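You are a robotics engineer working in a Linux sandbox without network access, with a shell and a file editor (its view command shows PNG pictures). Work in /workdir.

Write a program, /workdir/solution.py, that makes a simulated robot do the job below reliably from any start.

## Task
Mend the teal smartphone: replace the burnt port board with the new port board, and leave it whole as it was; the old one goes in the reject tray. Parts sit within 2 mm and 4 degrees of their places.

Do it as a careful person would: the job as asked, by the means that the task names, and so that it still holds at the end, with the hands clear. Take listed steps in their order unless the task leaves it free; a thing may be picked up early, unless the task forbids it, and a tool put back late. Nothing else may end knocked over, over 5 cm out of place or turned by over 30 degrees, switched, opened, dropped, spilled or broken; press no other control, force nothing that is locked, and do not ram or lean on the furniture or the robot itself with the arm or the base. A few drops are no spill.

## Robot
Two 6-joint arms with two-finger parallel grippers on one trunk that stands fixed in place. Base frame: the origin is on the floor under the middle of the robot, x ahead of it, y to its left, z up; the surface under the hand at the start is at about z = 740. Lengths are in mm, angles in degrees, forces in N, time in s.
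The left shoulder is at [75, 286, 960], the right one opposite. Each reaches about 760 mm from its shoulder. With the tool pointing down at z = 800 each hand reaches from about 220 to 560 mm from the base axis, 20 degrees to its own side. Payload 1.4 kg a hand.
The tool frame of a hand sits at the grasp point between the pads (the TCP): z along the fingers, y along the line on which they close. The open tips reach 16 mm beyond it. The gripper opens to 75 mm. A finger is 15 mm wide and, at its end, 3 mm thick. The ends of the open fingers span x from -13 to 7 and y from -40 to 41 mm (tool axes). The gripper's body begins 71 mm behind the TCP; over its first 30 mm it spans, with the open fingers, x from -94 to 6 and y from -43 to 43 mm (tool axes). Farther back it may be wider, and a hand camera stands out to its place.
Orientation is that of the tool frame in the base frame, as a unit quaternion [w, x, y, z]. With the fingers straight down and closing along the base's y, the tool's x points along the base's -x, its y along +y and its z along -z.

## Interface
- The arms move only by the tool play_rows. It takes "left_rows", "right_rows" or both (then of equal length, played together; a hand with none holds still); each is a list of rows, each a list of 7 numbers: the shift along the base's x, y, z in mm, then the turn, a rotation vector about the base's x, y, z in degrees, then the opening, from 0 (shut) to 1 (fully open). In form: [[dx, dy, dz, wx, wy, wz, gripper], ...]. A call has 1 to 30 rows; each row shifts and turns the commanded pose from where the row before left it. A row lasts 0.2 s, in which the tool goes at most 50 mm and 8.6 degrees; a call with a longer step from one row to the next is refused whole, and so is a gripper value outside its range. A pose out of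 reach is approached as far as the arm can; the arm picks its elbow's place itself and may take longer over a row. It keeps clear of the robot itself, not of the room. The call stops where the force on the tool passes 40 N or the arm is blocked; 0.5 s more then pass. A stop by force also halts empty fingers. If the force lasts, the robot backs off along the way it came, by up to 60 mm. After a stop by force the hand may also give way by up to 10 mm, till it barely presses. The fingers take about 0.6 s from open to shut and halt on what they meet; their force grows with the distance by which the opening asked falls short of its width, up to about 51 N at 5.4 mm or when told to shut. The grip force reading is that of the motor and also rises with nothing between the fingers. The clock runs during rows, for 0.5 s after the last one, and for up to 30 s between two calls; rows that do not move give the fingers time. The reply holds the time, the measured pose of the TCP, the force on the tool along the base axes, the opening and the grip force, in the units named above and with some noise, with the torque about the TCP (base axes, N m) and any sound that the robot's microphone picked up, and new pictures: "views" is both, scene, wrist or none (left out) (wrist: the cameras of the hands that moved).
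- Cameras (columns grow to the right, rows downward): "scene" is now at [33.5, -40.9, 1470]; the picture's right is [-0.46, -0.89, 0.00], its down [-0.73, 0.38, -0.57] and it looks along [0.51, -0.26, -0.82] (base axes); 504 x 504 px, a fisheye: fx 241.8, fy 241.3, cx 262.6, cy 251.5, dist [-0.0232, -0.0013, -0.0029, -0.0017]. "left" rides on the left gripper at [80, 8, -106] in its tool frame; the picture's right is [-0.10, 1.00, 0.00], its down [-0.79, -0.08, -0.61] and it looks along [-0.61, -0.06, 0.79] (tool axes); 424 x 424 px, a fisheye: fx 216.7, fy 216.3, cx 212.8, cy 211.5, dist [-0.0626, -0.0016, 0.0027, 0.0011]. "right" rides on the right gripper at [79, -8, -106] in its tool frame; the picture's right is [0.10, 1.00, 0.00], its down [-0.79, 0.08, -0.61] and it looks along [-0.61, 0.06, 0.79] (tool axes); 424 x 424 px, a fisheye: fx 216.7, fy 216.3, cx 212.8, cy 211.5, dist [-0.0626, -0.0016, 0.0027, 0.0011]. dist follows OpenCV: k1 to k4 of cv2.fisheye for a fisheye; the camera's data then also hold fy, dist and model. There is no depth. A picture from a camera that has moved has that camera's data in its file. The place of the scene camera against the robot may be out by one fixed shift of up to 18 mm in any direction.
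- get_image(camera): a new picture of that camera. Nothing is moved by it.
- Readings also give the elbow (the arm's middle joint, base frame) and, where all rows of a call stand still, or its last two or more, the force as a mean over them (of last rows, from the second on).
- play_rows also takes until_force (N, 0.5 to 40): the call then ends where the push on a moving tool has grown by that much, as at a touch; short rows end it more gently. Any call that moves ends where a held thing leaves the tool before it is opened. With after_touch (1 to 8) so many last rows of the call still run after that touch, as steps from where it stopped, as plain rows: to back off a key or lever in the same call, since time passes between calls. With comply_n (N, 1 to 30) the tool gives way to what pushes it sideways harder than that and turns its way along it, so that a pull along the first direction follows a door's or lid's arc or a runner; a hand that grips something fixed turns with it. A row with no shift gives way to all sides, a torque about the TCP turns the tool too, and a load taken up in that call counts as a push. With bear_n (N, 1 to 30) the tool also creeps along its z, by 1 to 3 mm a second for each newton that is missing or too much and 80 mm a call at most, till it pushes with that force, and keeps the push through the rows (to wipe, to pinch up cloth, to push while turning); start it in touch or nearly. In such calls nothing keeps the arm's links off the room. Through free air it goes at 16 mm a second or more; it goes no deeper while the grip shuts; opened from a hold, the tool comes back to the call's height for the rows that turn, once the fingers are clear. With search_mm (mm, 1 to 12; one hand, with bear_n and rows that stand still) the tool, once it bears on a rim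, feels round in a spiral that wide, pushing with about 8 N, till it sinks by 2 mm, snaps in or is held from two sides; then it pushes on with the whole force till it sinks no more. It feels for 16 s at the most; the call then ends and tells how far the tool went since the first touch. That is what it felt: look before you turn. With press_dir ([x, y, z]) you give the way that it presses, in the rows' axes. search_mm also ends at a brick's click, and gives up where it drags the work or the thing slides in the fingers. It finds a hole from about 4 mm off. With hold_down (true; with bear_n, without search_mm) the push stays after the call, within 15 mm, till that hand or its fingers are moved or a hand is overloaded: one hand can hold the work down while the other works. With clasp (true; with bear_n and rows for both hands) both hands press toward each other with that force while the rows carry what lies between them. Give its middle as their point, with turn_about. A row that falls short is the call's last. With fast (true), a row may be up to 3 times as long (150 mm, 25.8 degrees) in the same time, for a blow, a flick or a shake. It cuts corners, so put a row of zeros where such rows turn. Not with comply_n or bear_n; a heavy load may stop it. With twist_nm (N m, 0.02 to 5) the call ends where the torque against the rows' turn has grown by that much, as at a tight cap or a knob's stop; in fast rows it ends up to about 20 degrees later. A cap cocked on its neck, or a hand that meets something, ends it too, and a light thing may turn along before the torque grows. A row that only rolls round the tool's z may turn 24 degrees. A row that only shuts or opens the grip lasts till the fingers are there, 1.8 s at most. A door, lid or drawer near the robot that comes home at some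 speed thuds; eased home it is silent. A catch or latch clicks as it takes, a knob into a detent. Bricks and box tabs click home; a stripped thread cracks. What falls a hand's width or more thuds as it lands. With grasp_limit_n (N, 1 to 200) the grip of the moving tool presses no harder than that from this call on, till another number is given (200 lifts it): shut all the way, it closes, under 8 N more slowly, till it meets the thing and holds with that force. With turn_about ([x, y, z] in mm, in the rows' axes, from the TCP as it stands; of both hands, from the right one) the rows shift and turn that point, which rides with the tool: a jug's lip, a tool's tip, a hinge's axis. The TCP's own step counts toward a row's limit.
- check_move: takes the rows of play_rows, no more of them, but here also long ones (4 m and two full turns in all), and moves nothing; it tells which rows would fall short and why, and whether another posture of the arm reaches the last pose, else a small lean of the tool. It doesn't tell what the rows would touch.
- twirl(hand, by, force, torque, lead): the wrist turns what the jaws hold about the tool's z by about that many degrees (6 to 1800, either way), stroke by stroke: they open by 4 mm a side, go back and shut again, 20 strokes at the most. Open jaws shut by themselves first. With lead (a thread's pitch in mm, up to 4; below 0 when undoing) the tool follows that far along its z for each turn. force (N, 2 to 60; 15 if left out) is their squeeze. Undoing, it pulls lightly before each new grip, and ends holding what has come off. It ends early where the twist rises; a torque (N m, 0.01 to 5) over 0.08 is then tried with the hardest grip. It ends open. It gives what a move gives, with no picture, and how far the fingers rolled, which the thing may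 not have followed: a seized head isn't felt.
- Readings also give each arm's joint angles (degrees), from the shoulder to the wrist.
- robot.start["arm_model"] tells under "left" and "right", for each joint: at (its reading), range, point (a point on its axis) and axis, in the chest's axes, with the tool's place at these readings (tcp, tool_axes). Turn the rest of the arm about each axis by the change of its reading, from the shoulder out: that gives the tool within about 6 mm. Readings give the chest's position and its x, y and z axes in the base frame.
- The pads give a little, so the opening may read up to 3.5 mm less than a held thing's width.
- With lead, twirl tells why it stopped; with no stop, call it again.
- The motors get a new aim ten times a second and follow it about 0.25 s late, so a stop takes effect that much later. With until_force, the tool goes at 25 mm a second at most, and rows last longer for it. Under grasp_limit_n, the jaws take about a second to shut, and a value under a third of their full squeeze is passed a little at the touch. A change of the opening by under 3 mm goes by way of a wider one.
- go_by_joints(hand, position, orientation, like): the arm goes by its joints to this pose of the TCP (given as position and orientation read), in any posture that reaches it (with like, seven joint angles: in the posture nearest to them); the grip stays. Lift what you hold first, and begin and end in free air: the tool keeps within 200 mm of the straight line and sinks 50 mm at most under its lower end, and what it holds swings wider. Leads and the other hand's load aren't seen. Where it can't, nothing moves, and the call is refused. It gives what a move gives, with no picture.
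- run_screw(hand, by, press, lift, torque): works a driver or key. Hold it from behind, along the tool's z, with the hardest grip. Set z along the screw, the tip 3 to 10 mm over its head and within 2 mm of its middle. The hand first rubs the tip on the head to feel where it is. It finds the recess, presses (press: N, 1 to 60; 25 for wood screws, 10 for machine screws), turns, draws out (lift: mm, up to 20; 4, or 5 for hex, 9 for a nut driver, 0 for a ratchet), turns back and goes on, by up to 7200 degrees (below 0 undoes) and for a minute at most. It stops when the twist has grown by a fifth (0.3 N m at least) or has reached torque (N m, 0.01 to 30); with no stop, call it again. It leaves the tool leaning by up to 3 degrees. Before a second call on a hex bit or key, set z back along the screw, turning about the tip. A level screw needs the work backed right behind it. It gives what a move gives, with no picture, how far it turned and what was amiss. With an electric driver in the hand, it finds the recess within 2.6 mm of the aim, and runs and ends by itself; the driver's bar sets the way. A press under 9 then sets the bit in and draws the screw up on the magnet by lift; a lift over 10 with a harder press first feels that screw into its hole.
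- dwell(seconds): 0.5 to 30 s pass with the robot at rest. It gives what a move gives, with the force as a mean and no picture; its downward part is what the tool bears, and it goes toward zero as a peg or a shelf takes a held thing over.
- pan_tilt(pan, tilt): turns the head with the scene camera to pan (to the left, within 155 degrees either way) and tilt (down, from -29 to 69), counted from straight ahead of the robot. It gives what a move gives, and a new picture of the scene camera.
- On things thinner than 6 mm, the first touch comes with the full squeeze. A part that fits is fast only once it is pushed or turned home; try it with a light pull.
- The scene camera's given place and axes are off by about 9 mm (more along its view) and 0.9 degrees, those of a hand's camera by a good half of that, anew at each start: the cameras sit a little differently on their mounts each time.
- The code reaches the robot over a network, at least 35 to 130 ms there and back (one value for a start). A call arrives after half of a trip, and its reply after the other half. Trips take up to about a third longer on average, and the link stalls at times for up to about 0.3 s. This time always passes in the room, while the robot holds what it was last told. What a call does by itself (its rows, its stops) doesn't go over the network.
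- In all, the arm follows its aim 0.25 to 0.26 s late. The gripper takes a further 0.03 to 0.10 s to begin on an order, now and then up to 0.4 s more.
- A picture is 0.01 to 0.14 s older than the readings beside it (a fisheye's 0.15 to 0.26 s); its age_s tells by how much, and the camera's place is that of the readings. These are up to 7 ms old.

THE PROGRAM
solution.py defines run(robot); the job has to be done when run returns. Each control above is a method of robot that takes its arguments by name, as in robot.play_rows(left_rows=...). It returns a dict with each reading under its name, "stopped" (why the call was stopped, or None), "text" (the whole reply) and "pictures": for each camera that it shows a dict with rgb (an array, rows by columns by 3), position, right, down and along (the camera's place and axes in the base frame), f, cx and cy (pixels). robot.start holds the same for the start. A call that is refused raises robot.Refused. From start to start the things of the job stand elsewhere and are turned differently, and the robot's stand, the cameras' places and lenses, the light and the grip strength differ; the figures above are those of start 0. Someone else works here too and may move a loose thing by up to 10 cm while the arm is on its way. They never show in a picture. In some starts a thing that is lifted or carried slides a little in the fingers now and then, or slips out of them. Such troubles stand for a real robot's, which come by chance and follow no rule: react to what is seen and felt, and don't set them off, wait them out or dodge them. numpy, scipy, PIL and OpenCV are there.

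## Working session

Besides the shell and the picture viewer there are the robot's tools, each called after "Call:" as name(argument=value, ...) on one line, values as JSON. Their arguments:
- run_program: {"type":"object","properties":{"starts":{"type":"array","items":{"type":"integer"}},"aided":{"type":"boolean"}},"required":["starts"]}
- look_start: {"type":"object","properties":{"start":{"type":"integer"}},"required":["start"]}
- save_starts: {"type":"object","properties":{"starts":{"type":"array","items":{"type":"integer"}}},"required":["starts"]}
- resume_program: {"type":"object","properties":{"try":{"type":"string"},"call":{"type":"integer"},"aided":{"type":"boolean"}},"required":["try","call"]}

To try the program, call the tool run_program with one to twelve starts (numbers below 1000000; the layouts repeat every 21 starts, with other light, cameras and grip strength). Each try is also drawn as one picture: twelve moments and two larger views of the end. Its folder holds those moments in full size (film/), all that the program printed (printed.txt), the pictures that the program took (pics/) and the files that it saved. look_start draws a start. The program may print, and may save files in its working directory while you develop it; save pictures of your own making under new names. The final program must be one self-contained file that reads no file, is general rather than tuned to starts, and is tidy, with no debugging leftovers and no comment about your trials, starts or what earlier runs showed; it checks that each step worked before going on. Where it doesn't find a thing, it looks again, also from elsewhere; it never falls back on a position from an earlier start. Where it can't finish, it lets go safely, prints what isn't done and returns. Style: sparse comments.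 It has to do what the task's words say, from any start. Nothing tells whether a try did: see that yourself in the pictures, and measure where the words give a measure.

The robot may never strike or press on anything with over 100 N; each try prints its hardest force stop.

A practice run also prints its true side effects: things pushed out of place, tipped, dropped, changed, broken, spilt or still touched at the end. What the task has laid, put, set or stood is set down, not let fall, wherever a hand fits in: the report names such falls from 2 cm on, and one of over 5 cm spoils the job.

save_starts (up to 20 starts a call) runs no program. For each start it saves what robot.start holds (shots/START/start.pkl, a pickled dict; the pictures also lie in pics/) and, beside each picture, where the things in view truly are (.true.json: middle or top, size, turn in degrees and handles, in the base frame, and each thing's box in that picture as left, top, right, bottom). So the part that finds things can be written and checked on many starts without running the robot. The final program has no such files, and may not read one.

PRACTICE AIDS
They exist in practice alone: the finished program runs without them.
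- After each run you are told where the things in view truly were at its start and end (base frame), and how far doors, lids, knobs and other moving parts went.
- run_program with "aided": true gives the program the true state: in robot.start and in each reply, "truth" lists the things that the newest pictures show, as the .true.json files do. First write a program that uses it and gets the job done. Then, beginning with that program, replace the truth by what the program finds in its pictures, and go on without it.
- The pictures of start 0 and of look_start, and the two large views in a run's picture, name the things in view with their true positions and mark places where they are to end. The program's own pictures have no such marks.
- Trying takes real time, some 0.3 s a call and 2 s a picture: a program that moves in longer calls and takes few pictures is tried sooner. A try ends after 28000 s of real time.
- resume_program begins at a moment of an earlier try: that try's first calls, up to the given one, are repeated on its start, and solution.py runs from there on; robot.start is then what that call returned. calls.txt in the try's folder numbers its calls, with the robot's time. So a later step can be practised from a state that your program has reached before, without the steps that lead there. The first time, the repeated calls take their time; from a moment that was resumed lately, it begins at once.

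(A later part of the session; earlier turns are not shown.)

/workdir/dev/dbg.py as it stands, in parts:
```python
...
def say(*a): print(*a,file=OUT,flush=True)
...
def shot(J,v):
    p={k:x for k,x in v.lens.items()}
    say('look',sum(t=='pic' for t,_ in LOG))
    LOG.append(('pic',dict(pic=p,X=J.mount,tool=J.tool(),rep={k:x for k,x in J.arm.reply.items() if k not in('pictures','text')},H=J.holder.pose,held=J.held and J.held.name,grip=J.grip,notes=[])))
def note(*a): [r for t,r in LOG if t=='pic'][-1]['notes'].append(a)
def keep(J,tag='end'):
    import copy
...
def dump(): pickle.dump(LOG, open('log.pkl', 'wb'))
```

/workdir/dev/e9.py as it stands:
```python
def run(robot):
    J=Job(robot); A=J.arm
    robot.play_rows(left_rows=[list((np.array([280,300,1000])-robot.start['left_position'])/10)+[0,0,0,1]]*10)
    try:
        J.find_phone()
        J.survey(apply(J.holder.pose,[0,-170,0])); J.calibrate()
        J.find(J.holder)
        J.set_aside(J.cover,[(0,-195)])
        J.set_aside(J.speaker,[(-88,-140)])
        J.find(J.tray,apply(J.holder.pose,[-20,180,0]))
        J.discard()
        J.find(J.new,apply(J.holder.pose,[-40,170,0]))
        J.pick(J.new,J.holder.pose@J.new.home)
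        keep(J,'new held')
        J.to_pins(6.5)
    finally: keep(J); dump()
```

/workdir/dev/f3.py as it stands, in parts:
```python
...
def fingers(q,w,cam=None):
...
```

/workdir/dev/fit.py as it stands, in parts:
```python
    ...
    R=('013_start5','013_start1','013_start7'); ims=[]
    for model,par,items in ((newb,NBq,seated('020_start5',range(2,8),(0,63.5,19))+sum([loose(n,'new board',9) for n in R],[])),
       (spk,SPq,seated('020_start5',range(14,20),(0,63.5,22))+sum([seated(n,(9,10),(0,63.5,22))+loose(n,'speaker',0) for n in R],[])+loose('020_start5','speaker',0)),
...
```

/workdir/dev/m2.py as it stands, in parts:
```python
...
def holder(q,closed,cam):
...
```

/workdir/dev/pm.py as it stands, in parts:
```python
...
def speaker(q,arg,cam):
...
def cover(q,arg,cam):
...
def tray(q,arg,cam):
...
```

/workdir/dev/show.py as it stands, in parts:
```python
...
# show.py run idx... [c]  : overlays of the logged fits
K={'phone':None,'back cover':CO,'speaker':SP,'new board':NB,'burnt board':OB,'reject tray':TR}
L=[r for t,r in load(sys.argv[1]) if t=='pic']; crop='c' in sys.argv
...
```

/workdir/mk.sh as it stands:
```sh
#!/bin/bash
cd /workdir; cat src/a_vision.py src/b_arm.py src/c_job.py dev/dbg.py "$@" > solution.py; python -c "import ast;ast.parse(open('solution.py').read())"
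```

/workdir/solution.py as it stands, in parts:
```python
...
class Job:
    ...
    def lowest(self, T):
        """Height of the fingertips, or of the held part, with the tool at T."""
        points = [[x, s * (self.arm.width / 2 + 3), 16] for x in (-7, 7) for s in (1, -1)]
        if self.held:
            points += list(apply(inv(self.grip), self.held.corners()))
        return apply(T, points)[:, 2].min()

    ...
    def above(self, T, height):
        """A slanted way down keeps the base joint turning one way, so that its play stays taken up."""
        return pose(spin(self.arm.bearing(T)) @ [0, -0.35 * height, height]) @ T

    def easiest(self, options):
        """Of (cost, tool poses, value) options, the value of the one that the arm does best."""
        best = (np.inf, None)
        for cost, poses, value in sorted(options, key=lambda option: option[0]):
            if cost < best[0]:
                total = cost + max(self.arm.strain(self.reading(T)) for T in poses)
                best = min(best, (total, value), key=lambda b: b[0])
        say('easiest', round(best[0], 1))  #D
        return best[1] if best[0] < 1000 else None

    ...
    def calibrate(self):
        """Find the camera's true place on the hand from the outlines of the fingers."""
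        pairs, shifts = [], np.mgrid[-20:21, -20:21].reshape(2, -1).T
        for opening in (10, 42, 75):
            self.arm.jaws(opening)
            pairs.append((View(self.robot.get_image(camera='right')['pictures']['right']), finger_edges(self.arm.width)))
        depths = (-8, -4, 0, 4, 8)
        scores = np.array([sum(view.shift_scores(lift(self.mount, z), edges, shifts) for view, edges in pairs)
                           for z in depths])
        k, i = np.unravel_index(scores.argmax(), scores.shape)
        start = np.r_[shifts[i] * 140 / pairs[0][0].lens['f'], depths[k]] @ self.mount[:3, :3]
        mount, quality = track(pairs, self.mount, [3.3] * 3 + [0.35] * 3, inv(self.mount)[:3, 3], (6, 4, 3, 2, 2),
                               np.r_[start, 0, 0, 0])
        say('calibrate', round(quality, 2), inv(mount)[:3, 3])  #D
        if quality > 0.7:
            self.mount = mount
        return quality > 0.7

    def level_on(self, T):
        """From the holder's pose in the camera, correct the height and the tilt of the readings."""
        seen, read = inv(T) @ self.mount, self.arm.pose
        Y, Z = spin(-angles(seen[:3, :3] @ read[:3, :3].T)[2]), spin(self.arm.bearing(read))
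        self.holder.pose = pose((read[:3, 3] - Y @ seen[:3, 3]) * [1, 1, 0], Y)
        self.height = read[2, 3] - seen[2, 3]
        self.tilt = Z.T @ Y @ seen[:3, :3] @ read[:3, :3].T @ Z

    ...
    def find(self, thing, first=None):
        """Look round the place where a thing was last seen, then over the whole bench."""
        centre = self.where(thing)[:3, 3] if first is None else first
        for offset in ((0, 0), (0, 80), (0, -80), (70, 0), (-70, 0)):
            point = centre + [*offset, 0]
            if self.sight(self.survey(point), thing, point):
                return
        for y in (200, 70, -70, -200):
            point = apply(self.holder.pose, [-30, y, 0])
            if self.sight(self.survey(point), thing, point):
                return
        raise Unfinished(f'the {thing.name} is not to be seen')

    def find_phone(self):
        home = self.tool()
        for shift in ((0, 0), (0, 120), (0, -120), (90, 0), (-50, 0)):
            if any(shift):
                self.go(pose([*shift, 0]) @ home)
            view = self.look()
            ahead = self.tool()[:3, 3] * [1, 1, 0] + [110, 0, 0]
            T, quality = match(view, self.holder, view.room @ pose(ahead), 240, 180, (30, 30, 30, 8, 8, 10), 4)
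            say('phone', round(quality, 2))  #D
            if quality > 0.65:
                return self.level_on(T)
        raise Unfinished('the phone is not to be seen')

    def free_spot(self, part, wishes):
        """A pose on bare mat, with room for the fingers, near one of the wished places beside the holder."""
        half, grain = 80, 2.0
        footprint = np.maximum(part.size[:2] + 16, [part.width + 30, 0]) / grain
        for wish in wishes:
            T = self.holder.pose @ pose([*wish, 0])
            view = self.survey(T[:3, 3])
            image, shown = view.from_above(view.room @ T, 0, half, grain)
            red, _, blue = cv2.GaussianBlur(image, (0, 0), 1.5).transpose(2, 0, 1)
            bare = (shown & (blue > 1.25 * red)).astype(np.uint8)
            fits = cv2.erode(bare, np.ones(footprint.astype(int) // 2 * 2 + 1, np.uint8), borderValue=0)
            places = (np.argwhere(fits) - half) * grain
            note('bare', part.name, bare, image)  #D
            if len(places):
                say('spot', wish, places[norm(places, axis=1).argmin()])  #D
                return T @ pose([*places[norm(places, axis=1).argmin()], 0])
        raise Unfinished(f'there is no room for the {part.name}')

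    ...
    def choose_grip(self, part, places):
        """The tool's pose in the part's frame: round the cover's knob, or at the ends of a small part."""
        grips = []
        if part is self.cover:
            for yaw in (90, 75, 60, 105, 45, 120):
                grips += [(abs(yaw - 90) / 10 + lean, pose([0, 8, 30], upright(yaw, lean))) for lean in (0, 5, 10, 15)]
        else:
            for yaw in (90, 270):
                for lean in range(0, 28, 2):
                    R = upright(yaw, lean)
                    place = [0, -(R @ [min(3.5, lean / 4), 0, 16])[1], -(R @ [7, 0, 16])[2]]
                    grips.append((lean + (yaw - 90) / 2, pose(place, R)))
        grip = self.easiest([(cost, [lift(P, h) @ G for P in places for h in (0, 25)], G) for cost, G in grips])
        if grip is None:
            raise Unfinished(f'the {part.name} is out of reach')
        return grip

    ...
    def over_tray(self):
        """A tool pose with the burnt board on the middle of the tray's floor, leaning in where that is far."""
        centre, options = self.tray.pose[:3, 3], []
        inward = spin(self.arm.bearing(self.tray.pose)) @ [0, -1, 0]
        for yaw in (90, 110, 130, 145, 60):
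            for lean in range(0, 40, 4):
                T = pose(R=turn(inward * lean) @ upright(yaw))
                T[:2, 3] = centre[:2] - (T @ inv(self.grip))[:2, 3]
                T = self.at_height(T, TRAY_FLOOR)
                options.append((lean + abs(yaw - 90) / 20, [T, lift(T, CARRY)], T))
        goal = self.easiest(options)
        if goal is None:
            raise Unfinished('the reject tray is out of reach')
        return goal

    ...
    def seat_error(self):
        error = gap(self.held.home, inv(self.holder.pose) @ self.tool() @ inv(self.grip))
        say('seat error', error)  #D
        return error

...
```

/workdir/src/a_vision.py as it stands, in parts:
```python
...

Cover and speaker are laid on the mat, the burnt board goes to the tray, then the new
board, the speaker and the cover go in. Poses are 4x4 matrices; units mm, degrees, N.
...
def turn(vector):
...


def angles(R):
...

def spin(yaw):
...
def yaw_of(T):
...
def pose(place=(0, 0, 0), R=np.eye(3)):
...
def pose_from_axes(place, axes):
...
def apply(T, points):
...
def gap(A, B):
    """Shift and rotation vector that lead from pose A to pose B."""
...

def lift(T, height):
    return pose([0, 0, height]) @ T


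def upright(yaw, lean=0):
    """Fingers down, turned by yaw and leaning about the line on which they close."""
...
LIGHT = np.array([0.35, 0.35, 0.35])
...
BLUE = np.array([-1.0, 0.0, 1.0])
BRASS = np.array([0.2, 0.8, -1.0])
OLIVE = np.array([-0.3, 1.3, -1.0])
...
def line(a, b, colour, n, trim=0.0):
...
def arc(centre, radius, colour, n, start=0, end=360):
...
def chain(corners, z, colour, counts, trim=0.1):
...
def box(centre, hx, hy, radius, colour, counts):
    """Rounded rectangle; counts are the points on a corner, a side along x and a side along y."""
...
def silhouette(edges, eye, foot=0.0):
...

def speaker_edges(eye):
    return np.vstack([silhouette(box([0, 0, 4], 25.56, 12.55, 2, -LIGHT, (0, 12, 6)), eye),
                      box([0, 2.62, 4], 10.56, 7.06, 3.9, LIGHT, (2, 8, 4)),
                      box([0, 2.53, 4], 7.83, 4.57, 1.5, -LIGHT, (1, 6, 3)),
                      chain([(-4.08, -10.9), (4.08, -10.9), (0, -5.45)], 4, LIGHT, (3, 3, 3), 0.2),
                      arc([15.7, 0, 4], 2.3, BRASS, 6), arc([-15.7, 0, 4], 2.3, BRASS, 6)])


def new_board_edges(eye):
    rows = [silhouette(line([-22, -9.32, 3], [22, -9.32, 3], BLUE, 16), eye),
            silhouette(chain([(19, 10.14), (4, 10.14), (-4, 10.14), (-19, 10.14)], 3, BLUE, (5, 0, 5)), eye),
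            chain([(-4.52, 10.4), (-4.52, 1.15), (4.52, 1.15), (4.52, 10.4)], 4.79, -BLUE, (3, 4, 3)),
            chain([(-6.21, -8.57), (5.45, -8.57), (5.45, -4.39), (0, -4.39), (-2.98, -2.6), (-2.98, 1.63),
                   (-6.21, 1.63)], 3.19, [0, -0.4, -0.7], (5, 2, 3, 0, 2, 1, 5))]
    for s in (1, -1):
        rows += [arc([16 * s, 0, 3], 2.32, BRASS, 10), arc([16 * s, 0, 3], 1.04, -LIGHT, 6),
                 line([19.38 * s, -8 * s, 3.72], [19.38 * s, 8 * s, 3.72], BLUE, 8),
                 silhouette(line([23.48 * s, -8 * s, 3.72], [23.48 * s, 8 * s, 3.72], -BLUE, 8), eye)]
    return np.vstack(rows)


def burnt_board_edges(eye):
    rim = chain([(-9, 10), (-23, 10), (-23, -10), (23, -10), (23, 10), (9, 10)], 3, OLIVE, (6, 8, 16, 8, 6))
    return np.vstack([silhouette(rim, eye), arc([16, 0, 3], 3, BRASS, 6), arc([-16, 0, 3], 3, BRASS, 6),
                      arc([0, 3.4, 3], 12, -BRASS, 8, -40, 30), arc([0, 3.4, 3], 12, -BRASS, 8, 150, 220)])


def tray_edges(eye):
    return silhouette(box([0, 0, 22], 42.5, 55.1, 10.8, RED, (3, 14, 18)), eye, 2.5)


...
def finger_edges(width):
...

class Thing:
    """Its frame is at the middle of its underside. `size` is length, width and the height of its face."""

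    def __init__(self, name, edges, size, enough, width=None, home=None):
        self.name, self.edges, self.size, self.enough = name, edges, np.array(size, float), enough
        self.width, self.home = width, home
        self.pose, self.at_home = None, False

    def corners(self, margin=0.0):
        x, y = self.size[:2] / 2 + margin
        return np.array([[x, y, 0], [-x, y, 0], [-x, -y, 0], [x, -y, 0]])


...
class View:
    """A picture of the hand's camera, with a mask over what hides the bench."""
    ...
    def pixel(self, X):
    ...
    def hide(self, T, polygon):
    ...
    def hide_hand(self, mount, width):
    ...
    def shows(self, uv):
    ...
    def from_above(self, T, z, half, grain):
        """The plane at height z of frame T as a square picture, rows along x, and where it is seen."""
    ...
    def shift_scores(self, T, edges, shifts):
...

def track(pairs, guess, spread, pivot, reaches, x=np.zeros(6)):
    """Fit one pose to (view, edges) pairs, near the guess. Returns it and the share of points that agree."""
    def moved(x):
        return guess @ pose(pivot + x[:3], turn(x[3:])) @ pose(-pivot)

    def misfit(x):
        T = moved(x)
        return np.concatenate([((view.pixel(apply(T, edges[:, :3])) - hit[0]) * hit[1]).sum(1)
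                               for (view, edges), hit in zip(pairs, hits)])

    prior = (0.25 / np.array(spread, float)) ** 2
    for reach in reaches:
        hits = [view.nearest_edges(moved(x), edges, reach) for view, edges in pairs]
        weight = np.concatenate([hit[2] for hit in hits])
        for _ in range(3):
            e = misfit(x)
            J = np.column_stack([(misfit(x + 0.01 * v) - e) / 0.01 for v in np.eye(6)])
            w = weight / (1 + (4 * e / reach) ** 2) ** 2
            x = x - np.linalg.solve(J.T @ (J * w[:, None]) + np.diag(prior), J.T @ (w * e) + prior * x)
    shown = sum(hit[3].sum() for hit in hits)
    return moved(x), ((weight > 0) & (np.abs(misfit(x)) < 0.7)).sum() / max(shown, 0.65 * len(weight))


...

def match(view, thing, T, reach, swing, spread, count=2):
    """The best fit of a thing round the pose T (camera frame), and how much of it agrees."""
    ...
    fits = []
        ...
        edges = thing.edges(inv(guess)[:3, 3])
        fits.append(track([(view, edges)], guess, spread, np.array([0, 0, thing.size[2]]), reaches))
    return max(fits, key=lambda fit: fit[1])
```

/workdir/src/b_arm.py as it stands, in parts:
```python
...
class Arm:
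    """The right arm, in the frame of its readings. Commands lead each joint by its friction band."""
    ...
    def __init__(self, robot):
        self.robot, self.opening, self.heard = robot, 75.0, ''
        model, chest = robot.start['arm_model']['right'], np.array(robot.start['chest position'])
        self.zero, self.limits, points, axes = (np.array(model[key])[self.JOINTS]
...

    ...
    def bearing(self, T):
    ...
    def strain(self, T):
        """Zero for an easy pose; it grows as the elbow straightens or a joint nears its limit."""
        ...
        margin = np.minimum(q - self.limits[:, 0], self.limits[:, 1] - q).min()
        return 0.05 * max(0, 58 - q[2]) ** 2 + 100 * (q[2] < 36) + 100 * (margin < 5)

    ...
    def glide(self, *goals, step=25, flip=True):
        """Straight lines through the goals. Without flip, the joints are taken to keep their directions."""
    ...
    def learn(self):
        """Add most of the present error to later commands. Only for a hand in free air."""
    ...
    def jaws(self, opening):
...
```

```bash
cd /workdir; python - <<'E'
s=open('src/a_vision.py').read()
a=s.index('def speaker_edges'); b=s.index('def tray_edges')
s=s[:a]+'''def speaker_edges(eye):
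    return np.vstack([silhouette(box([0, 0, 4], 25.6, 12.5, 2, -LIGHT, (0, 12, 6)), eye),
                      box([0, 2.65, 4], 10.57, 6.97, 3.9, LIGHT, (2, 8, 4)),
                      box([0, 2.6, 4], 7.88, 4.42, 1.5, -LIGHT, (1, 6, 3)),
                      chain([(-4.28, -10.8), (4.28, -10.8), (0, -5.25)], 4, LIGHT, (3, 3, 3), 0.2),
                      arc([15.7, 0.2, 4], 2.3, BRASS, 6), arc([-15.7, 0.2, 4], 2.3, BRASS, 6)])


def new_board_edges(eye):
    outline = chain([(-19, -10), (19, -10), (19, 9.7), (4, 9.7), (-4, 9.7), (-19, 9.7)], 2.2, BLUE, (12, 0, 5, 0, 5))
    chip = [(-6.1, -8.32), (5.37, -8.32), (5.37, -4.37), (0, -4.37), (-2.93, -2.6), (-2.93, 1.36), (-6.1, 1.36)]
    rows = [silhouette(outline, eye, 0.5), chain(chip, 2.47, [0, -0.4, -0.7], (5, 2, 3, 0, 2, 1, 5)),
            chain([(-4.5, 10.4), (-4.5, 1.62), (4.5, 1.62), (4.5, 10.4)], 3.22, -BLUE, (3, 4, 3))]
    for s in (1, -1):
        rows += [arc([15.67 * s, -0.13, 2.2], 2.26, BRASS, 10),
                 line([19.2 * s, -8 * s, 3.1], [19.2 * s, 8 * s, 3.1], BLUE, 8),
                 line([23.37 * s, -8 * s, 3.4], [23.37 * s, 8 * s, 3.4], -BLUE, 8)]
    return np.vstack(rows)


def burnt_board_edges(eye):
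    outline = chain([(-9, 9.9), (-23, 9.9), (-23, -9.8), (23, -9.8), (23, 9.9), (9, 9.9)], 2.4, OLIVE, (6, 8, 16, 8, 6))
    return np.vstack([silhouette(outline, eye), arc([16, 0, 2.2], 2.9, BRASS, 6), arc([-16, 0, 2.2], 2.9, BRASS, 6),
                      arc([0, 3.1, 2.2], 13, -BRASS, 8, -40, 25), arc([0, 3.1, 2.2], 13, -BRASS, 8, 155, 220)])


'''+s[b:]
a=s.index('class Thing'); b=s.index('    def corners')
s=s[:a]+'''class Thing:
    """Its frame is at the middle of its underside; size is length, width and the height of its top face."""

    def __init__(self, name, edges, size, enough, width=None, home=None):
        self.name, self.edges, self.size = name, edges, np.array(size, float)
        self.enough = enough        # share of the edge points that must agree with a picture
        self.width = width          # between the fingers
        self.home = home            # pose in the holder's frame
        self.pose, self.known, self.at_home = None, False, False

'''+s[b:]
s=s.replace("def track(pairs, guess, spread, pivot, reaches, x=np.zeros(6)):","def track(pairs, guess, spread, pivot, reaches, least_shown, x=np.zeros(6)):")
s=s.replace("max(shown, 0.65 * len(weight))","max(shown, least_shown * len(weight))")
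s=s.replace("def match(view, thing, T, reach, swing, spread, count=2):","def match(view, thing, T, reach, swing, spread, count=2, least_shown=0.45):")
s=s.replace("np.array([0, 0, thing.size[2]]), reaches))","np.array([0, 0, thing.size[2]]), reaches, least_shown))")
s=s.replace('''def lift(T, height):''','''def flattened(T):
    return pose(T[:3, 3], spin(yaw_of(T)))


def lift(T, height):''')
open('src/a_vision.py','w').write(s)
s=open('src/b_arm.py').read()
s=s.replace("0.05 * max(0, 58 - q[2]) ** 2 + 100 * (q[2] < 36)","0.05 * max(0, 54 - q[2]) ** 2 + 100 * (q[2] < 34)")
open('src/b_arm.py','w').write(s)
E
cat > src/c_job.py <<'E'


# ---------------------------------------------------------------- the job
# The room frame has the x and y of the readings, and z upward from the mat.

CARRY = 39
TRAY_FLOOR = 4
BOARD_HOME = pose([0, 63.5, 19])


class Unfinished(Exception):
    """The job cannot go on."""


class Retry(Exception):
    """A check failed; the step starts again from the present state."""


class Job:
    def __init__(self, robot):
        self.robot, self.arm = robot, Arm(robot)
        picture = robot.start['pictures']['right']
        camera = pose_from_axes(picture['position'], [picture[axis] for axis in ('right', 'down', 'along')])
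        self.mount = inv(camera) @ self.arm.pose
        self.height, self.tilt = 748.0, np.eye(3)
        self.holder = Thing('phone', phone_edges, (114, 199, 15.3), 0.75)
        self.tray = Thing('reject tray', tray_edges, (85, 110, 22), 0.75)
        self.cover = Thing('back cover', cover_edges, (75, 160, 8), 0.62, 34, pose([0, 0, 19]))
        self.speaker = Thing('speaker', speaker_edges, (52, 26, 4), 0.62, 52, lift(BOARD_HOME, 3))
        self.burnt = Thing('burnt board', burnt_board_edges, (46, 20, 3), 0.6, 46, BOARD_HOME)
        self.new = Thing('new board', new_board_edges, (46, 20, 3), 0.74, 46, BOARD_HOME)
        self.cover.at_home = self.speaker.at_home = self.burnt.at_home = True
        self.held, self.grip, self.goal = None, None, self.tool()

    # ---- moving

    def true_tilt(self, T):
        Z = spin(self.arm.bearing(T))
        return Z @ self.tilt @ Z.T

    def tool(self):
        T = self.arm.pose
        return pose(T[:3, 3] - [0, 0, self.height], self.true_tilt(T) @ T[:3, :3])

    def reading(self, T):
        return pose(T[:3, 3] + [0, 0, self.height], self.true_tilt(T).T @ T[:3, :3])

    def go(self, *goals, free=True, **options):
        self.goal = goals[-1]
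        self.arm.glide(*map(self.reading, goals), **options)
        say('go', goals[-1][:3, 3].round(), gap(goals[-1], self.tool()).round(1), self.arm.push, self.arm.width, self.arm.reply['clock'])  #D
        if self.held and self.arm.width < self.held.width - 5:
            part = self.held
            self.release()
            part.known = False
            raise Retry(f'the {part.name} left the fingers')
        if free:
            self.arm.learn()

    def lowest(self, T):
        """Height of the fingertips, or of the held part, with the tool at T."""
        points = [[x, s * (self.arm.width / 2 + 3), 16] for x in (-7, 7) for s in (1, -1)]
        if self.held:
            points += list(apply(inv(self.grip), self.held.corners()))
        return apply(T, points)[:, 2].min()

    def at_height(self, T, height):
        return lift(T, height - self.lowest(T))

    def clearance(self):
        return 66 if self.cover.at_home else CARRY

    def rise(self):
        goal = self.at_height(self.goal, self.clearance())
        for k in range(4):
            if self.lowest(self.tool()) > self.clearance() - 6:
                return
            self.go(goal, step=6, flip=k == 0)
        raise Unfinished('the hand does not come up')

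    def travel(self, T):
        self.rise()
        self.go(self.at_height(T, max(self.lowest(T), self.clearance())), T)

    def above(self, T, height):
        """A slanted way down keeps the base joint turning one way, so that its play stays taken up."""
        return pose(spin(self.arm.bearing(T)) @ [0, -0.35 * height, height]) @ T

    def easiest(self, options):
        """Of (cost, tool poses, value) options, the value of the one that the arm does best."""
        least, choice = 1000, None
        for cost, poses, value in sorted(options, key=lambda option: option[0]):
            if cost < least:
                total = cost + max(self.arm.strain(self.reading(T)) for T in poses)
                if total < least:
                    least, choice, dbg_cost = total, value, cost
        say('easiest', round(least, 1), choice is not None and dbg_cost)  #D
        return choice

    # ---- looking

    def snap(self):
        return View(self.robot.get_image(camera='right')['pictures']['right'])

    def look(self):
        """A view with the hand masked; it also shows how a held part sits in the fingers."""
        view = self.snap()
        view.room = self.mount @ inv(self.tool())
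        view.hide_hand(self.mount, self.arm.width)
        shot(self, view)  #D
        if self.held:
            guess = self.mount @ inv(self.grip)
            firm = match(view, self.held, guess, 10, 3, (1, 3, 1, 0.15, 0.15, 0.15))
            slid = match(view, self.held, guess, 10, 3, (1, 6, 4, 15, 1, 3))
            T, quality = slid if slid[1] > firm[1] + 0.12 else firm
            say('  held', self.held.name, round(firm[1], 2), round(slid[1], 2), gap(np.eye(4), inv(guess) @ T))  #D
            note('held', self.held.name, T, quality)  #D
            if quality > 0.7 * self.held.enough:
                self.grip = inv(T) @ self.mount
            view.hide(self.mount @ inv(self.grip) @ pose([0, 0, self.held.size[2]]), self.held.corners())
        return view

    def calibrate(self):
        """Find the camera's true place on the hand from the outlines of the fingers."""
        pairs, shifts = [], np.mgrid[-20:21, -20:21].reshape(2, -1).T
        for opening in (10, 42, 75):
            self.arm.jaws(opening)
            pairs.append((self.snap(), finger_edges(self.arm.width)))
        depths = (-8, -4, 0, 4, 8)
        scores = np.array([sum(view.shift_scores(lift(self.mount, z), edges, shifts) for view, edges in pairs)
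                           for z in depths])
        k, i = np.unravel_index(scores.argmax(), scores.shape)
        start = np.r_[shifts[i] * 140 / pairs[0][0].lens['f'], depths[k]] @ self.mount[:3, :3]
        mount, quality = track(pairs, self.mount, [3.3] * 3 + [0.35] * 3, inv(self.mount)[:3, 3], (6, 4, 3, 2, 2), 1,
                               np.r_[start, 0, 0, 0])
        say('calibrate', round(quality, 2), inv(mount)[:3, 3])  #D
        if quality > 0.7:
            self.mount = mount
        return quality > 0.7

    def level_on(self, T):
        """From the holder's pose in the camera, correct the height and the tilt of the readings."""
        seen, read = inv(T) @ self.mount, self.arm.pose
        Y, Z = spin(-angles(seen[:3, :3] @ read[:3, :3].T)[2]), spin(self.arm.bearing(read))
        self.holder.pose = pose((read[:3, 3] - Y @ seen[:3, 3]) * [1, 1, 0], Y)
        self.height = read[2, 3] - seen[2, 3]
        self.tilt = Z.T @ Y @ seen[:3, :3] @ read[:3, :3].T @ Z

    def where(self, thing):
        return self.holder.pose @ thing.home if thing.at_home else thing.pose

    def accept(self, view, thing, T):
        thing.known = True
        if thing is self.holder:
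            self.level_on(T)
            view.room = self.mount @ inv(self.tool())
        else:
            thing.pose = flattened(inv(view.room) @ T)

    def spread(self, thing):
        return (6, 6, 4, 1, 1, 3) if thing is self.holder else (10, 10, 3, 1, 1, 10)

    def confirm(self, thing, view=None):
        """See a thing again near its last pose. A part at home is seen through the holder."""
        view, thing = view or self.look(), self.holder if thing.at_home else thing
        T, quality = match(view, thing, view.room @ thing.pose, 18, 8, self.spread(thing))
        say('  sight', thing.name, round(quality, 2), gap(thing.pose, inv(view.room) @ T), (inv(view.room) @ T)[:3, 3])  #D
        note('sight', thing.name, T, quality)  #D
        if quality < 0.85 * thing.enough:
            thing.known = False
            raise Retry(f'the {thing.name} is not where it was')
        self.accept(view, thing, T)
        return view

    def search(self, view, thing, point):
        """Seek a thing anywhere within 140 mm of a point."""
        levels = (0,) if thing.width is None else (4, 20) if thing is self.cover else (9, 0, 20)
        swing = 60 if thing is self.holder else 90 if thing is self.tray else 180
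        best = (None, 0)
        for x, y in sorted(((x, y) for x in (-90, 0, 90) for y in (-90, 0, 90)), key=norm):
            for z in levels:
                guess = view.room @ pose([point[0] + x, point[1] + y, z], thing.pose[:3, :3])
                if best[1] < 0.88 and (thing.size[1] > 100 or view.shows(view.pixel(guess[None, :3, 3]))[0] or x == y):
                    fit = match(view, thing, guess, 50, swing, self.spread(thing), 2, 0.7)
                    best = max(best, fit, key=lambda f: f[1])
        say('  search', thing.name, round(best[1], 2), (inv(view.room) @ best[0])[:3, 3], round(yaw_of(inv(view.room) @ best[0]), 1))  #D
        note('sight', thing.name, *best)  #D
        if best[1] >= thing.enough:
            self.accept(view, thing, best[0])
        return thing.known

    def survey(self, point):
        """Go where a point of the bench shows clear of the fingers."""
        eye, options = inv(self.mount)[:3, 3], []
        for yaw in (90, 60, 30, 0):
            for lean in (0, 10, 20, 30):
                for ahead in (0.25, 0.45):
                    T = self.at_height(pose(R=upright(yaw, lean)), CARRY + 2 if self.held else 85)
                    start, sightline = apply(T, eye), T[:3, :3] @ [-ahead, 0, 1]
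                    T[:2, 3] = point[:2] - (start - sightline * start[2] / sightline[2])[:2]
                    options.append((lean + abs(yaw - 90) / 6 + 60 * ahead, [T], T))
        T = self.easiest(options)
        if T is not None:
            self.travel(T)

    def find(self, thing):
        """If a thing's place is in doubt, look round where it was last, then over the whole bench."""
        thing = self.holder if thing.at_home else thing
        nearby = [thing.pose[:3, 3] + [x, y, 0] for x, y in ((0, 0), (0, -90), (0, 90), (80, 0), (-80, 0))]
        for point in nearby + [apply(self.holder.pose, [-30, y, 0]) for y in (200, 70, -70, -200)]:
            if not thing.known:
                self.survey(point)
                self.search(self.look(), thing, point)
        if not thing.known:
            raise Unfinished(f'the {thing.name} is not to be seen')

    def find_phone(self):
        start = self.tool()
        for shift in ((0, 0), (0, 120), (0, -120), (90, 0), (-50, 0)):
            if any(shift):
                self.go(pose([*shift, 0]) @ start)
            view = self.look()
            ahead = pose(self.tool()[:3, 3] * [1, 1, 0] + [110, 0, 0])
            T, quality = match(view, self.holder, view.room @ ahead, 240, 180, (30, 30, 30, 8, 8, 10), 4, 0.7)
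            say('phone', round(quality, 2))  #D
            if quality > 0.65:
                return self.level_on(T)
        raise Unfinished('the phone is not to be seen')

    def free_spot(self, part, wishes):
        """A pose on bare mat, with room for the fingers, near one of the wished places beside the holder."""
        half, grain = 80, 2.0
        footprint = np.maximum(part.size[:2] + 16, [part.width + 30, 0]) / grain
        for wish in wishes:
            T = self.holder.pose @ pose([*wish, 0])
            self.survey(T[:3, 3])
            view = self.look()
            image, shown = view.from_above(view.room @ T, 0, half, grain)
            red, _, blue = cv2.GaussianBlur(image, (0, 0), 1.5).transpose(2, 0, 1)
            bare = (shown & (blue > 1.25 * red)).astype(np.uint8)
            fits = cv2.erode(bare, np.ones(footprint.astype(int) // 2 * 2 + 1, np.uint8), borderValue=0)
            places = (np.argwhere(fits) - half) * grain
            note('bare', part.name, bare, image)  #D
            if len(places):
                say('spot', wish, places[norm(places, axis=1).argmin()])  #D
                return T @ pose([*places[norm(places, axis=1).argmin()], 0])
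        raise Unfinished(f'there is no room on the mat for the {part.name}')

    # ---- handling

    def choose_grip(self, part, places):
        """The tool's pose in the part's frame: round the cover's knob, or at the ends of a small part."""
        grips = []
        if part is self.cover:
            for yaw in (90, 75, 60, 105, 45, 120):
                grips += [(abs(yaw - 90) / 10 + lean, pose([0, 8, 30], upright(yaw, lean))) for lean in (0, 5, 10, 15)]
        else:
            for yaw in (90, 270):
                for lean in range(0, 32, 2):
                    R = upright(yaw, lean)
                    place = [0, -(R @ [min(3.5, lean / 4), 0, 16])[1], -(R @ [7, 0, 16])[2]]
                    grips.append((lean + (yaw - 90) / 2, pose(place, R)))
        grip = self.easiest([(cost, [lift(P, h) @ G for P in places for h in (0, 25)], G) for cost, G in grips])
        if grip is None:
            raise Unfinished(f'the {part.name} is out of reach')
        return grip

    def reach_round(self, part, grip):
        """Bring the open fingers down on both sides of a part."""
        sink = 0 if part is self.cover else 1.5 if part is self.new else 3
        self.rise()
        self.arm.opening = 62 if part is self.cover else part.width + 14
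        self.travel(self.above(self.where(part) @ grip, 38))
        for height in (25, 14, 6):
            if height != 14:
                self.confirm(part)
            self.go(self.above(lift(self.where(part) @ grip, -sink), height), step=4, flip=height == 25)
        allowed = (5, 4, 5) if part is self.cover else (5, 3.5, 0.8)
        for depth in (sink, sink + 3):
            self.go(lift(self.where(part) @ grip, -depth), step=4, flip=False, free=False)
            miss = (inv(self.where(part)) @ self.tool())[:3, 3] - grip[:3, 3]
            if miss[2] < allowed[2]:
                break
        say('miss', miss)  #D
        if (np.abs(miss[:2]) > allowed[:2]).any() or not (-3.2 if part is self.new else -6) < miss[2] < allowed[2] + 1:
            raise Retry(f'the fingers are not round the {part.name}')

    def pick(self, part, destination):
        if self.held is part:
            return
        self.find(part)
        grip = self.choose_grip(part, [self.where(part), destination])
        self.reach_round(part, grip)
        self.arm.jaws(0)
        if abs(self.arm.width - part.width) > 3:
            self.arm.jaws(part.width + 14)
            raise Retry(f'the fingers missed the {part.name}')
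        self.grip = inv(self.where(part)) @ self.tool()
        if part is self.cover:
            closing = self.grip[:3, 1]
            self.grip[:3, 3] -= closing * ((self.grip[:3, 3] - [0, 8, 0]) @ closing)
        else:
            self.grip = pose(self.grip[:3, 3] * [0, 1, 1], grip[:3, :3])
        self.held, part.at_home, self.holder.edges = part, False, holder_edges
        self.go(lift(self.goal, 16), step=3, free=False)
        self.rise()

    def release(self):
        part, self.held = self.held, None
        part.pose = flattened(self.tool() @ inv(self.grip))
        self.arm.jaws(62 if part is self.cover else part.width + 10)

    def lay_down(self, goal):
        """Lower the held part until it rests, as it would with the tool at the goal, and let go."""
        self.go(self.above(goal, 18), step=6)
        self.go(self.above(goal, 7), step=4, flip=False)
        for depth in (4, 9):
            self.go(lift(goal, -depth), step=4, flip=False, free=False)
            if gap(goal, self.tool())[2] < 3 + depth / 3:
                self.release()
                return self.rise()
        raise Retry(f'something is in the way of the {self.held.name}')

    # ---- steps

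    def prepare(self):
        way = np.array([280, 300, 1000]) - self.robot.start['left_position']
        self.robot.play_rows(left_rows=[[*map(float, way / 10), 0, 0, 0, 1]] * 10)
        self.find_phone()
        for y in (-170, 0, -220):
            self.survey(apply(self.holder.pose, [0, y, 0]))
            if self.calibrate():
                break
        else:
            raise Unfinished('the fingers are not to be seen')
        self.find(self.holder)
        self.tray.pose = self.new.pose = self.holder.pose @ pose([-20, 170, 0])

    def set_aside(self, part, wishes):
        spot = self.free_spot(part, wishes)
        self.pick(part, spot)
        self.travel(self.at_height(spot @ self.grip, CARRY))
        self.look()
        self.lay_down(spot @ self.grip)
        self.confirm(part)

    def in_tray(self):
        """A tool pose with the burnt board on the middle of the tray's floor, leaning in where that is far."""
        centre, options = self.tray.pose[:3, 3], []
        inward = spin(self.arm.bearing(self.tray.pose)) @ [0, -1, 0]
        for yaw in (90, 110, 130, 145, 60):
            for lean in range(0, 44, 4):
                T = pose(R=turn(inward * lean) @ upright(yaw))
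                T[:2, 3] = centre[:2] - (T @ inv(self.grip))[:2, 3]
                T = self.at_height(T, centre[2] + TRAY_FLOOR)
                options.append((lean + abs(yaw - 90) / 20, [T, lift(T, CARRY)], T))
        goal = self.easiest(options)
        if goal is None:
            raise Unfinished('the reject tray is out of reach')
        return goal

    def discard(self):
        self.find(self.tray)
        self.pick(self.burnt, self.where(self.burnt))
        self.travel(self.at_height(self.in_tray(), CARRY))
        self.confirm(self.tray)
        self.lay_down(self.in_tray())
        self.burnt.pose[2, 3] = self.tray.pose[2, 3] + TRAY_FLOOR
        self.confirm(self.burnt)

    def at_home_error(self):
        error = gap(self.held.home, inv(self.holder.pose) @ self.tool() @ inv(self.grip))
        say('seat error', error)  #D
        return error

    def seat(self, part, stand_off):
        """Dab the part onto its guides, correcting after each miss, until it sinks or snaps in."""
        def goal():
            return pose(bias) @ lift(self.holder.pose @ part.home @ self.grip, stand_off)

        bias = np.zeros(3)
        self.travel(self.above(goal(), 15))
        self.confirm(self.holder)
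        for k in range(30):
            self.arm.heard = ''
            self.go(lift(goal(), 7), self.above(goal(), 12), goal(), lift(goal(), -10), step=4, free=False)
            self.confirm(self.holder)
            error = self.at_home_error()
            if part is not self.new and error[2] < stand_off - 1.5:
                for depth in (18, 28, 40):
                    if 'snap' not in self.arm.heard:
                        self.go(lift(goal(), -depth), step=3, flip=False, free=False)
            if 'snap' in self.arm.heard or (part is self.new and error[2] < 4.2):
                return
            bias -= 0.6 * self.holder.pose[:3, :3] @ (error[:3] * [1, 1, 0])
        raise Unfinished(f'the {part.name} does not go in')

    def install(self, part, stand_off):
        self.find(self.holder)
        self.pick(part, self.holder.pose @ part.home)
        keep(self, part.name + ' held')  #D
        self.seat(part, stand_off)
        self.release()
        part.at_home = True
        self.rise()
        view = self.confirm(self.holder)
        home = view.room @ self.where(part)
        T, quality = match(view, part, home, 8, 8, (5, 5, 0.2, 0.2, 0.2, 5))
        error = gap(np.eye(4), inv(home) @ T)
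        say('installed', part.name, round(quality, 2), error)  #D
        note('sight', part.name, T, quality)  #D
        if quality < 0.6 * part.enough or norm(error[:2]) > 2 or abs(error[5]) > 4:
            part.at_home = part.known = False
            raise Retry(f'the {part.name} does not sit right')

    def persist(self, step, *arguments):
        for _ in range(8):
            try:
                return step(*arguments)
            except Retry as trouble:
                reason = str(trouble)
                say('RETRY', reason)  #D
        raise Unfinished(reason)

    def steps(self):
        aside = [(-88, -140), (-100, 20), (-70, 240), (0, -195), (0, 195)]
        return [('find the phone', self.prepare),
                ('take off the back cover', self.set_aside, self.cover, [(0, -195), (-60, -195), (0, 195)]),
                ('take out the speaker', self.set_aside, self.speaker, aside),
                ('put the burnt board in the tray', self.discard),
                ('fit the new board', self.install, self.new, 6.5),
                ('refit the speaker', self.install, self.speaker, 3.5),
                ('refit the back cover', self.install, self.cover, 5)]

    def withdraw(self):
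        """Set down whatever is held and take the hand clear."""
        if self.held:
            self.go(self.at_height(self.goal, -3), step=4, free=False)
            self.release()
        self.go(self.at_height(self.goal, 110), step=10)
E
cat > src/d_run.py <<'E'


def run(robot):
    job = Job(robot)
    steps = job.steps()
    try:
        while steps:
            say('STEP', steps[0][0])  #D
            job.persist(*steps[0][1:])
            keep(job, steps[0][0])  #D
            steps.pop(0)
        print('The phone is mended.')
    except (Unfinished, robot.Refused) as trouble:
        print(f'Stopped: {trouble}. Not done: {", ".join(step[0] for step in steps)}.')
    finally:  #D
        keep(job); dump()  #D
    job.withdraw()
E
sed -i 's/least, choice, dbg_cost = total, value, cost/least, choice = total, value\n                    dbg_cost = cost  #D/' src/c_job.py
./mk.sh src/d_run.py
```

```text
(no output)
```

Call:
run_program(starts=[5,1,7,2])

```text
start 5: the program ran to its end; ended at 236 s after 147 calls; force stops 0; side effects: none; picture: runs/021_start5/film.png
truly, at the start (base frame, mm): new port board middle [335.0, 50.0, 759.0], turned -90.0 degrees; back cover middle [405.0, -115.0, 782.0], turned -90.0 degrees; scrap top [440.0, 90.0, 752.0], turned -90.0 degrees; phone holder middle [405.0, -115.0, 761.0], turned -90.0 degrees; blue job board middle [385.0, -115.0, 772.0], turned -90.0 degrees; reject tray middle [440.0, 90.0, 759.0], turned -90.0 degrees; folded blue t-shirt middle [301.0, 399.0, 769.0], turned -179.0 degrees; folded blue t-shirt middle [305.0, 393.0, 749.0], turned 179.0 degrees; blue t-shirt middle [512.0, -545.0, 796.0], its own corners (two of the hem, then the upper outer ends) [[449.0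, -605.0, 745.0], [497.0, -598.0, 745.0], [631.0, -550.0, 745.0], [512.0, -640.0, 745.0]], the middle of its top edge [579.0, -540.0, 815.0], 11% lying open; phone repair leaflet middle [691.0, -18.0, 873.0], turned -90.0 degrees; wash tub middle [521.0, -545.0, 762.0], turned 90.0 degrees
truly, at the end (base frame, mm): new port board middle [405.0, -52.0, 773.0], turned -92.0 degrees; speaker box middle [316.0, -256.0, 750.0], turned -90.0 degrees; back cover middle [403.0, -312.0, 762.0], turned -90.0 degrees; burnt port board middle [441.0, 89.0, 754.0], turned -34.0 degrees; scrap top [440.0, 90.0, 752.0], turned -90.0 degrees; phone holder middle [405.0, -115.0, 761.0], turned -90.0 degrees; blue job board middle [385.0, -115.0, 772.0], turned -90.0 degrees; reject tray middle [440.0, 90.0, 759.0], turned -90.0 degrees; folded blue t-shirt middle [301.0, 399.0, 769.0], turned -179.0 degrees; folded blue t-shirt middle [305.0, 393.0, 749.0], turned 179.0 degrees; phone repair leaflet middle [691.0, -18.0, 873.0], turned -90.0 degrees; red t-shirt middle [600.0, 449.0, 788.0], its own corners (two of the hem, then the upper outer ends) [[714.0, 400.0, 746.0], [594.0, 406.0, 746.0], [616.0, 357.0, 746.0], [697.0, 487.0, 777.0]], the middle of its top edge [652.0, 464.0, 824.0], 12% lying open; wash tub middle [602.0, 458.0, 762.0], turned 90.0 degrees
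Stopped: the new board does not go in. Not done: fit the new board, refit the speaker, refit the back cover.

start 1: the program ran to its end; ended at 234 s after 149 calls; force stops 0; side effects: none; picture: runs/021_start1/film.png
truly, at the start (base frame, mm): new port board middle [435.0, 50.0, 759.0], turned -90.0 degrees; back cover middle [505.0, -115.0, 782.0], turned -90.0 degrees; scrap top [540.0, 90.0, 752.0], turned -90.0 degrees; blue job board middle [485.0, -115.0, 772.0], turned -90.0 degrees; phone holder middle [505.0, -115.0, 761.0], turned -90.0 degrees; reject tray middle [540.0, 90.0, 759.0], turned -90.0 degrees; folded blue t-shirt middle [401.0, 399.0, 769.0], turned -179.0 degrees; folded blue t-shirt middle [405.0, 393.0, 749.0], turned 179.0 degrees
truly, at the end (base frame, mm): new port board middle [505.0, -51.0, 769.0], turned -90.0 degrees; speaker box middle [430.0, -270.0, 750.0], turned -90.0 degrees; back cover middle [516.0, -318.0, 762.0], turned -90.0 degrees; burnt port board middle [546.0, 89.0, 754.0], turned -33.0 degrees; scrap top [539.0, 89.0, 752.0], turned -90.0 degrees; phone holder middle [505.0, -115.0, 761.0], turned -90.0 degrees; blue job board middle [485.0, -115.0, 772.0], turned -90.0 degrees; reject tray middle [539.0, 89.0, 759.0], turned -90.0 degrees; folded blue t-shirt middle [401.0, 399.0, 769.0], turned -179.0 degrees; phone repair leaflet middle [797.0, -31.0, 873.0], turned -105.0 degrees; folded blue t-shirt middle [405.0, 393.0, 749.0], turned 179.0 degrees
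Stopped: the new board does not go in. Not done: fit the new board, refit the speaker, refit the back cover.

start 7: the program ran to its end; ended at 184 s after 130 calls; force stops 0; side effects: none; picture: runs/021_start7/film.png
truly, at the start (base frame, mm): new port board middle [385.0, 0.0, 759.0], turned -90.0 degrees; back cover middle [455.0, -165.0, 782.0], turned -90.0 degrees; scrap top [476.0, 20.0, 752.0], turned -104.0 degrees; phone holder middle [455.0, -165.0, 761.0], turned -90.0 degrees; blue job board middle [435.0, -165.0, 772.0], turned -90.0 degrees; reject tray middle [476.0, 20.0, 759.0], turned -104.0 degrees; folded blue t-shirt middle [351.0, 349.0, 769.0], turned -179.0 degrees; folded blue t-shirt middle [355.0, 343.0, 749.0], turned 179.0 degrees; phone repair leaflet middle [710.0, -45.0, 873.0], turned -102.0 degrees
truly, at the end (base frame, mm): new port board middle [455.0, -101.0, 769.0], turned -90.0 degrees; back cover middle [455.0, -165.0, 782.0], turned -90.0 degrees; burnt port board middle [477.0, 18.0, 754.0], turned -35.0 degrees; scrap top [476.0, 20.0, 752.0], turned -104.0 degrees; phone holder middle [455.0, -165.0, 761.0], turned -90.0 degrees; blue job board middle [435.0, -165.0, 772.0], turned -90.0 degrees; reject tray middle [476.0, 20.0, 759.0], turned -104.0 degrees; folded blue t-shirt middle [351.0, 349.0, 769.0], turned -179.0 degrees; folded blue t-shirt middle [355.0, 343.0, 749.0], turned 179.0 degrees; phone repair leaflet middle [710.0, -45.0, 873.0], turned -102.0 degrees; red t-shirt middle [650.0, 399.0, 788.0], its own corners (two of the hem, then the upper outer ends) [[764.0, 350.0, 746.0], [644.0, 356.0, 746.0], [666.0, 307.0, 746.0], [747.0, 437.0, 777.0]], the middle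 of its top edge [702.0, 414.0, 824.0], 12% lying open
The phone is mended.

start 2: the program ran to its end; ended at 207 s after 138 calls; force stops 0; side effects: none; picture: runs/021_start2/film.png
truly, at the start (base frame, mm): new port board middle [385.0, 100.0, 759.0], turned -90.0 degrees; back cover middle [455.0, -65.0, 782.0], turned -90.0 degrees; scrap top [490.0, 140.0, 752.0], turned -90.0 degrees; phone holder middle [455.0, -65.0, 761.0], turned -90.0 degrees; blue job board middle [435.0, -65.0, 772.0], turned -90.0 degrees; reject tray middle [490.0, 140.0, 759.0], turned -90.0 degrees; folded blue t-shirt middle [351.0, 449.0, 769.0], turned -179.0 degrees; folded blue t-shirt middle [355.0, 443.0, 749.0], turned 179.0 degrees; phone repair leaflet middle [710.0, -15.0, 873.0], turned -82.0 degrees
truly, at the end (base frame, mm): new port board middle [455.0, -2.0, 769.0], turned -90.0 degrees; back cover middle [455.0, -65.0, 782.0], turned -90.0 degrees; burnt port board middle [496.0, 144.0, 754.0], turned -35.0 degrees; scrap top [488.0, 139.0, 752.0], turned -90.0 degrees; phone holder middle [455.0, -65.0, 761.0], turned -90.0 degrees; blue job board middle [435.0, -65.0, 772.0], turned -90.0 degrees; reject tray middle [488.0, 139.0, 759.0], turned -90.0 degrees; phone repair leaflet middle [710.0, -15.0, 873.0], turned -82.0 degrees; folded blue t-shirt middle [351.0, 449.0, 769.0], turned -179.0 degrees; folded blue t-shirt middle [355.0, 443.0, 749.0], turned 179.0 degrees
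The phone is mended.
```

```bash
cd /workdir; for s in 5 1; do echo == $s; sed -n '/STEP fit the new/,$p' runs/021_start$s/out.txt | grep -E 'miss|seat error|RETRY|installed|>>|easiest' | cut -c1-90 | head -40; done; for s in 7 2; do echo == $s; grep -E 'miss|seat error|RETRY|installed|>>|STEP' runs/021_start$s/out.txt | cut -c1-90; done
```

```text
== 5
easiest 25.1 25.0
easiest 0.0 0.0
miss [ 0.3  0.5 -2.3]
seat error [ 0.6 -2.1  6.1  0.1 -0.8  0.2]
seat error [-0.6  1.6  6.4  0.1 -0.5  0. ]
seat error [-0.9  1.   5.9  1.5  0.2  0.3]
seat error [-1.7  0.1  6.3 -0.  -0.   0.1]
seat error [1.3 1.3 5.9 0.3 0.4 0.4]
seat error [ 0.4  0.   5.   0.4  0.  -0. ]
seat error [-0.6 -0.   5.3  0.2 -0.2 -0.2]
seat error [0.3 0.5 5.  6.6 1.1 1. ]
seat error [ 0.3  0.3  6.   0.8 -0.1  0.2]
seat error [ 1.1  2.   5.8 -2.2 -0.8  0. ]
seat error [-1.9 -5.4  6.2 -0.7  0.7  0.1]
seat error [ 1.2  1.3  6.3 -0.8 -0.2 -0.1]
seat error [1.  1.5 6.  0.2 0.  0.1]
seat error [-0.4  1.6  5.8 -1.2  0.6  0.2]
seat error [-0.7 -0.4  5.5  3.4 -0.   0.3]
seat error [ 1.7  0.   6.9  0.5 -0.2 -0.2]
seat error [-0.5  0.1  6.7  0.3 -0.  -0.1]
seat error [-0.3  0.3  5.7  0.3 -0.4  0.2]
seat error [ 1.2 -0.   6.2  0.3 -0.4 -0. ]
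seat error [-1.  -1.   6.1  0.3 -0.  -0. ]
seat error [ 1.1  0.6  6.7  0.3 -0.3  0.1]
seat error [-0.3 -0.5  6.3  0.3 -0.3 -0. ]
seat error [ 0.8  1.4  6.2  0.3 -0.1  0. ]
seat error [ 0.3 -0.2  5.5  0.3 -0.2  0. ]
seat error [-0.2 -0.   6.3  0.4 -0.3 -0. ]
seat error [-0.7 -0.   6.5  0.3 -0.3  0. ]
seat error [ 0.9  1.9  5.9  0.3 -0.6 -0.1]
seat error [-0.4 -1.9  6.3  0.2  0.   0.1]
seat error [-0.2  0.3  5.9  0.3 -0.3 -0.2]
seat error [ 0.   0.   5.4  0.2 -0.2  0.1]
== 1
easiest 47.6 45.0
easiest 25.7 24.0
miss [ 0.1  0.6 -2.5]
seat error [ 1.4 -0.1  5.8  0.4 -0.3  0. ]
seat error [-2.3  3.5  6.   0.5 -0.2  0.6]
seat error [-0.7  2.6  5.5  0.4 -0.   0.4]
seat error [ 0.9  0.3  5.8  0.5 -0.3  0.6]
seat error [-2.2  0.8  5.7  0.4 -0.1  0.4]
seat error [-0.1  0.7  5.7  0.3 -0.1  0.9]
seat error [ 0.2 -0.8  5.   0.6 -0.4  0.7]
seat error [ 0.  -0.8  4.9  0.6 -0.3  0.3]
seat error [-0.3 -0.6  4.8  0.4 -0.3  0.7]
seat error [-0.5  0.2  5.8  0.6 -0.3  0.3]
seat error [ 0.7  1.3  5.6  0.4 -0.2  0.5]
seat error [-1.1  0.   5.9  0.4 -0.2  0.7]
seat error [-1.1  0.2  5.9  0.4 -0.2  0.4]
seat error [-0.6  0.5  5.9  0.4 -0.3  0.6]
seat error [ 0.5  1.   5.6  0.4 -0.3  0.6]
seat error [-1.6 -0.2  5.8  0.6 -0.2  0.7]
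seat error [ 0.1 -0.1  5.8  0.7 -0.2  0.8]
seat error [ 0.2  1.3  5.6  0.5 -0.1  0.8]
seat error [ 0.8 -1.6  4.8  0.6 -0.2  0.8]
seat error [-0.2 -0.8  4.8  0.5  0.4  3.1]
seat error [ 0.9  0.3  6.   0.6 -0.1 -2.3]
seat error [-0.3 -0.1  5.7  0.3 -0.3  0.8]
seat error [ 0.8  0.9  5.9  0.4 -0.4  0.5]
seat error [-1.5  1.   5.7  0.3  0.   0.6]
seat error [-0.6  1.1  5.6  0.6 -0.3  0.9]
seat error [-0.7  1.3  5.6  0.6 -0.   0.8]
seat error [-0.  -3.   5.8  0.7  0.1  0.8]
seat error [1.2 1.9 5.8 0.5 0.2 0.3]
seat error [ 0.3  1.4  5.7  0.6 -0.3  0.7]
seat error [-0.2 -0.6  4.8  0.7 -0.3  0.7]
== 7
STEP find the phone
STEP take off the back cover
miss [-1.  -0.7 -0.4]
   >> None ['heard: pop']
STEP take out the speaker
miss [ 0.3  0.1 -2.8]
   >> None ['heard: pop']
STEP put the burnt board in the tray
miss [ 0.6 -0.4 -0.5]
STEP fit the new board
miss [ 0.9 -0.2 -1.5]
seat error [ 3.9 -2.3  6.9  0.  -0.6 -0.1]
seat error [ 0.3  1.5  6.6 -0.2 -1.1 -0.5]
seat error [ 0.5  0.8  6.6 -0.1 -0.3  0.1]
seat error [-0.1 -0.4  3.7 -0.1 -0.4  0.4]
installed new board 0.87 [-0.3 -0.1 -0.1  0.   0.   1.6]
STEP refit the speaker
miss [ 0.3 -1.3  0.4]
   >> None ['heard: snap']
seat error [ 0.  -0.2  0.3 -0.2  0.1  0. ]
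installed speaker 0.9 [-0.1 -0.1  0.2  0.1 -0.   0.4]
STEP refit the back cover
miss [-1.2  0.2 -0.5]
   >> None ['heard: snap']
seat error [ 0.   0.1 -0.3 -0.4  0.   0.1]
installed back cover 0.96 [ 0.1  0.3 -0.2 -0.3 -0.1  0. ]
== 2
STEP find the phone
STEP take off the back cover
miss [-0.1 -0.1 -0.4]
   >> None ['heard: pop']
STEP take out the speaker
miss [ 0.3 -0.  -3.2]
   >> None ['heard: pop']
STEP put the burnt board in the tray
miss [ 0.7  0.  -0.5]
STEP fit the new board
miss [-1.2 -0.9 -0.7]
seat error [ 2.5  0.3  5.8  0.3 -0.1 -0.3]
seat error [-0.1  2.   5.9  0.2 -0.4 -0.1]
seat error [-0.7  1.5  5.9  0.4 -0.2 -0. ]
seat error [ 0.7  2.1  5.9  0.6 -0.4  0.2]
seat error [ 0.1  0.4  0.8  0.2 -0.1  0.4]
installed new board 0.78 [ 0.3 -0.5 -0.1  0.1 -0.   0.6]
STEP refit the speaker
miss [ 0.1 -0.5 -0.8]
seat error [ 1.3 -0.9  1.6  0.2 -0.3  0.1]
seat error [ 0.  -0.6  1.4  0.  -0.5  0.1]
   >> None ['heard: snap']
installed speaker 0.79 [-0.1  0.1 -0.   0.  -0.   0.5]
STEP refit the back cover
miss [ 0.9 -1.5  0.7]
   >> None ['heard: snap']
seat error [ 0.2 -0.2  0.5 -0.2  0.2 -0. ]
installed back cover 0.91 [ 0.1 -0.  -0.   0.  -0.1 -0. ]
```

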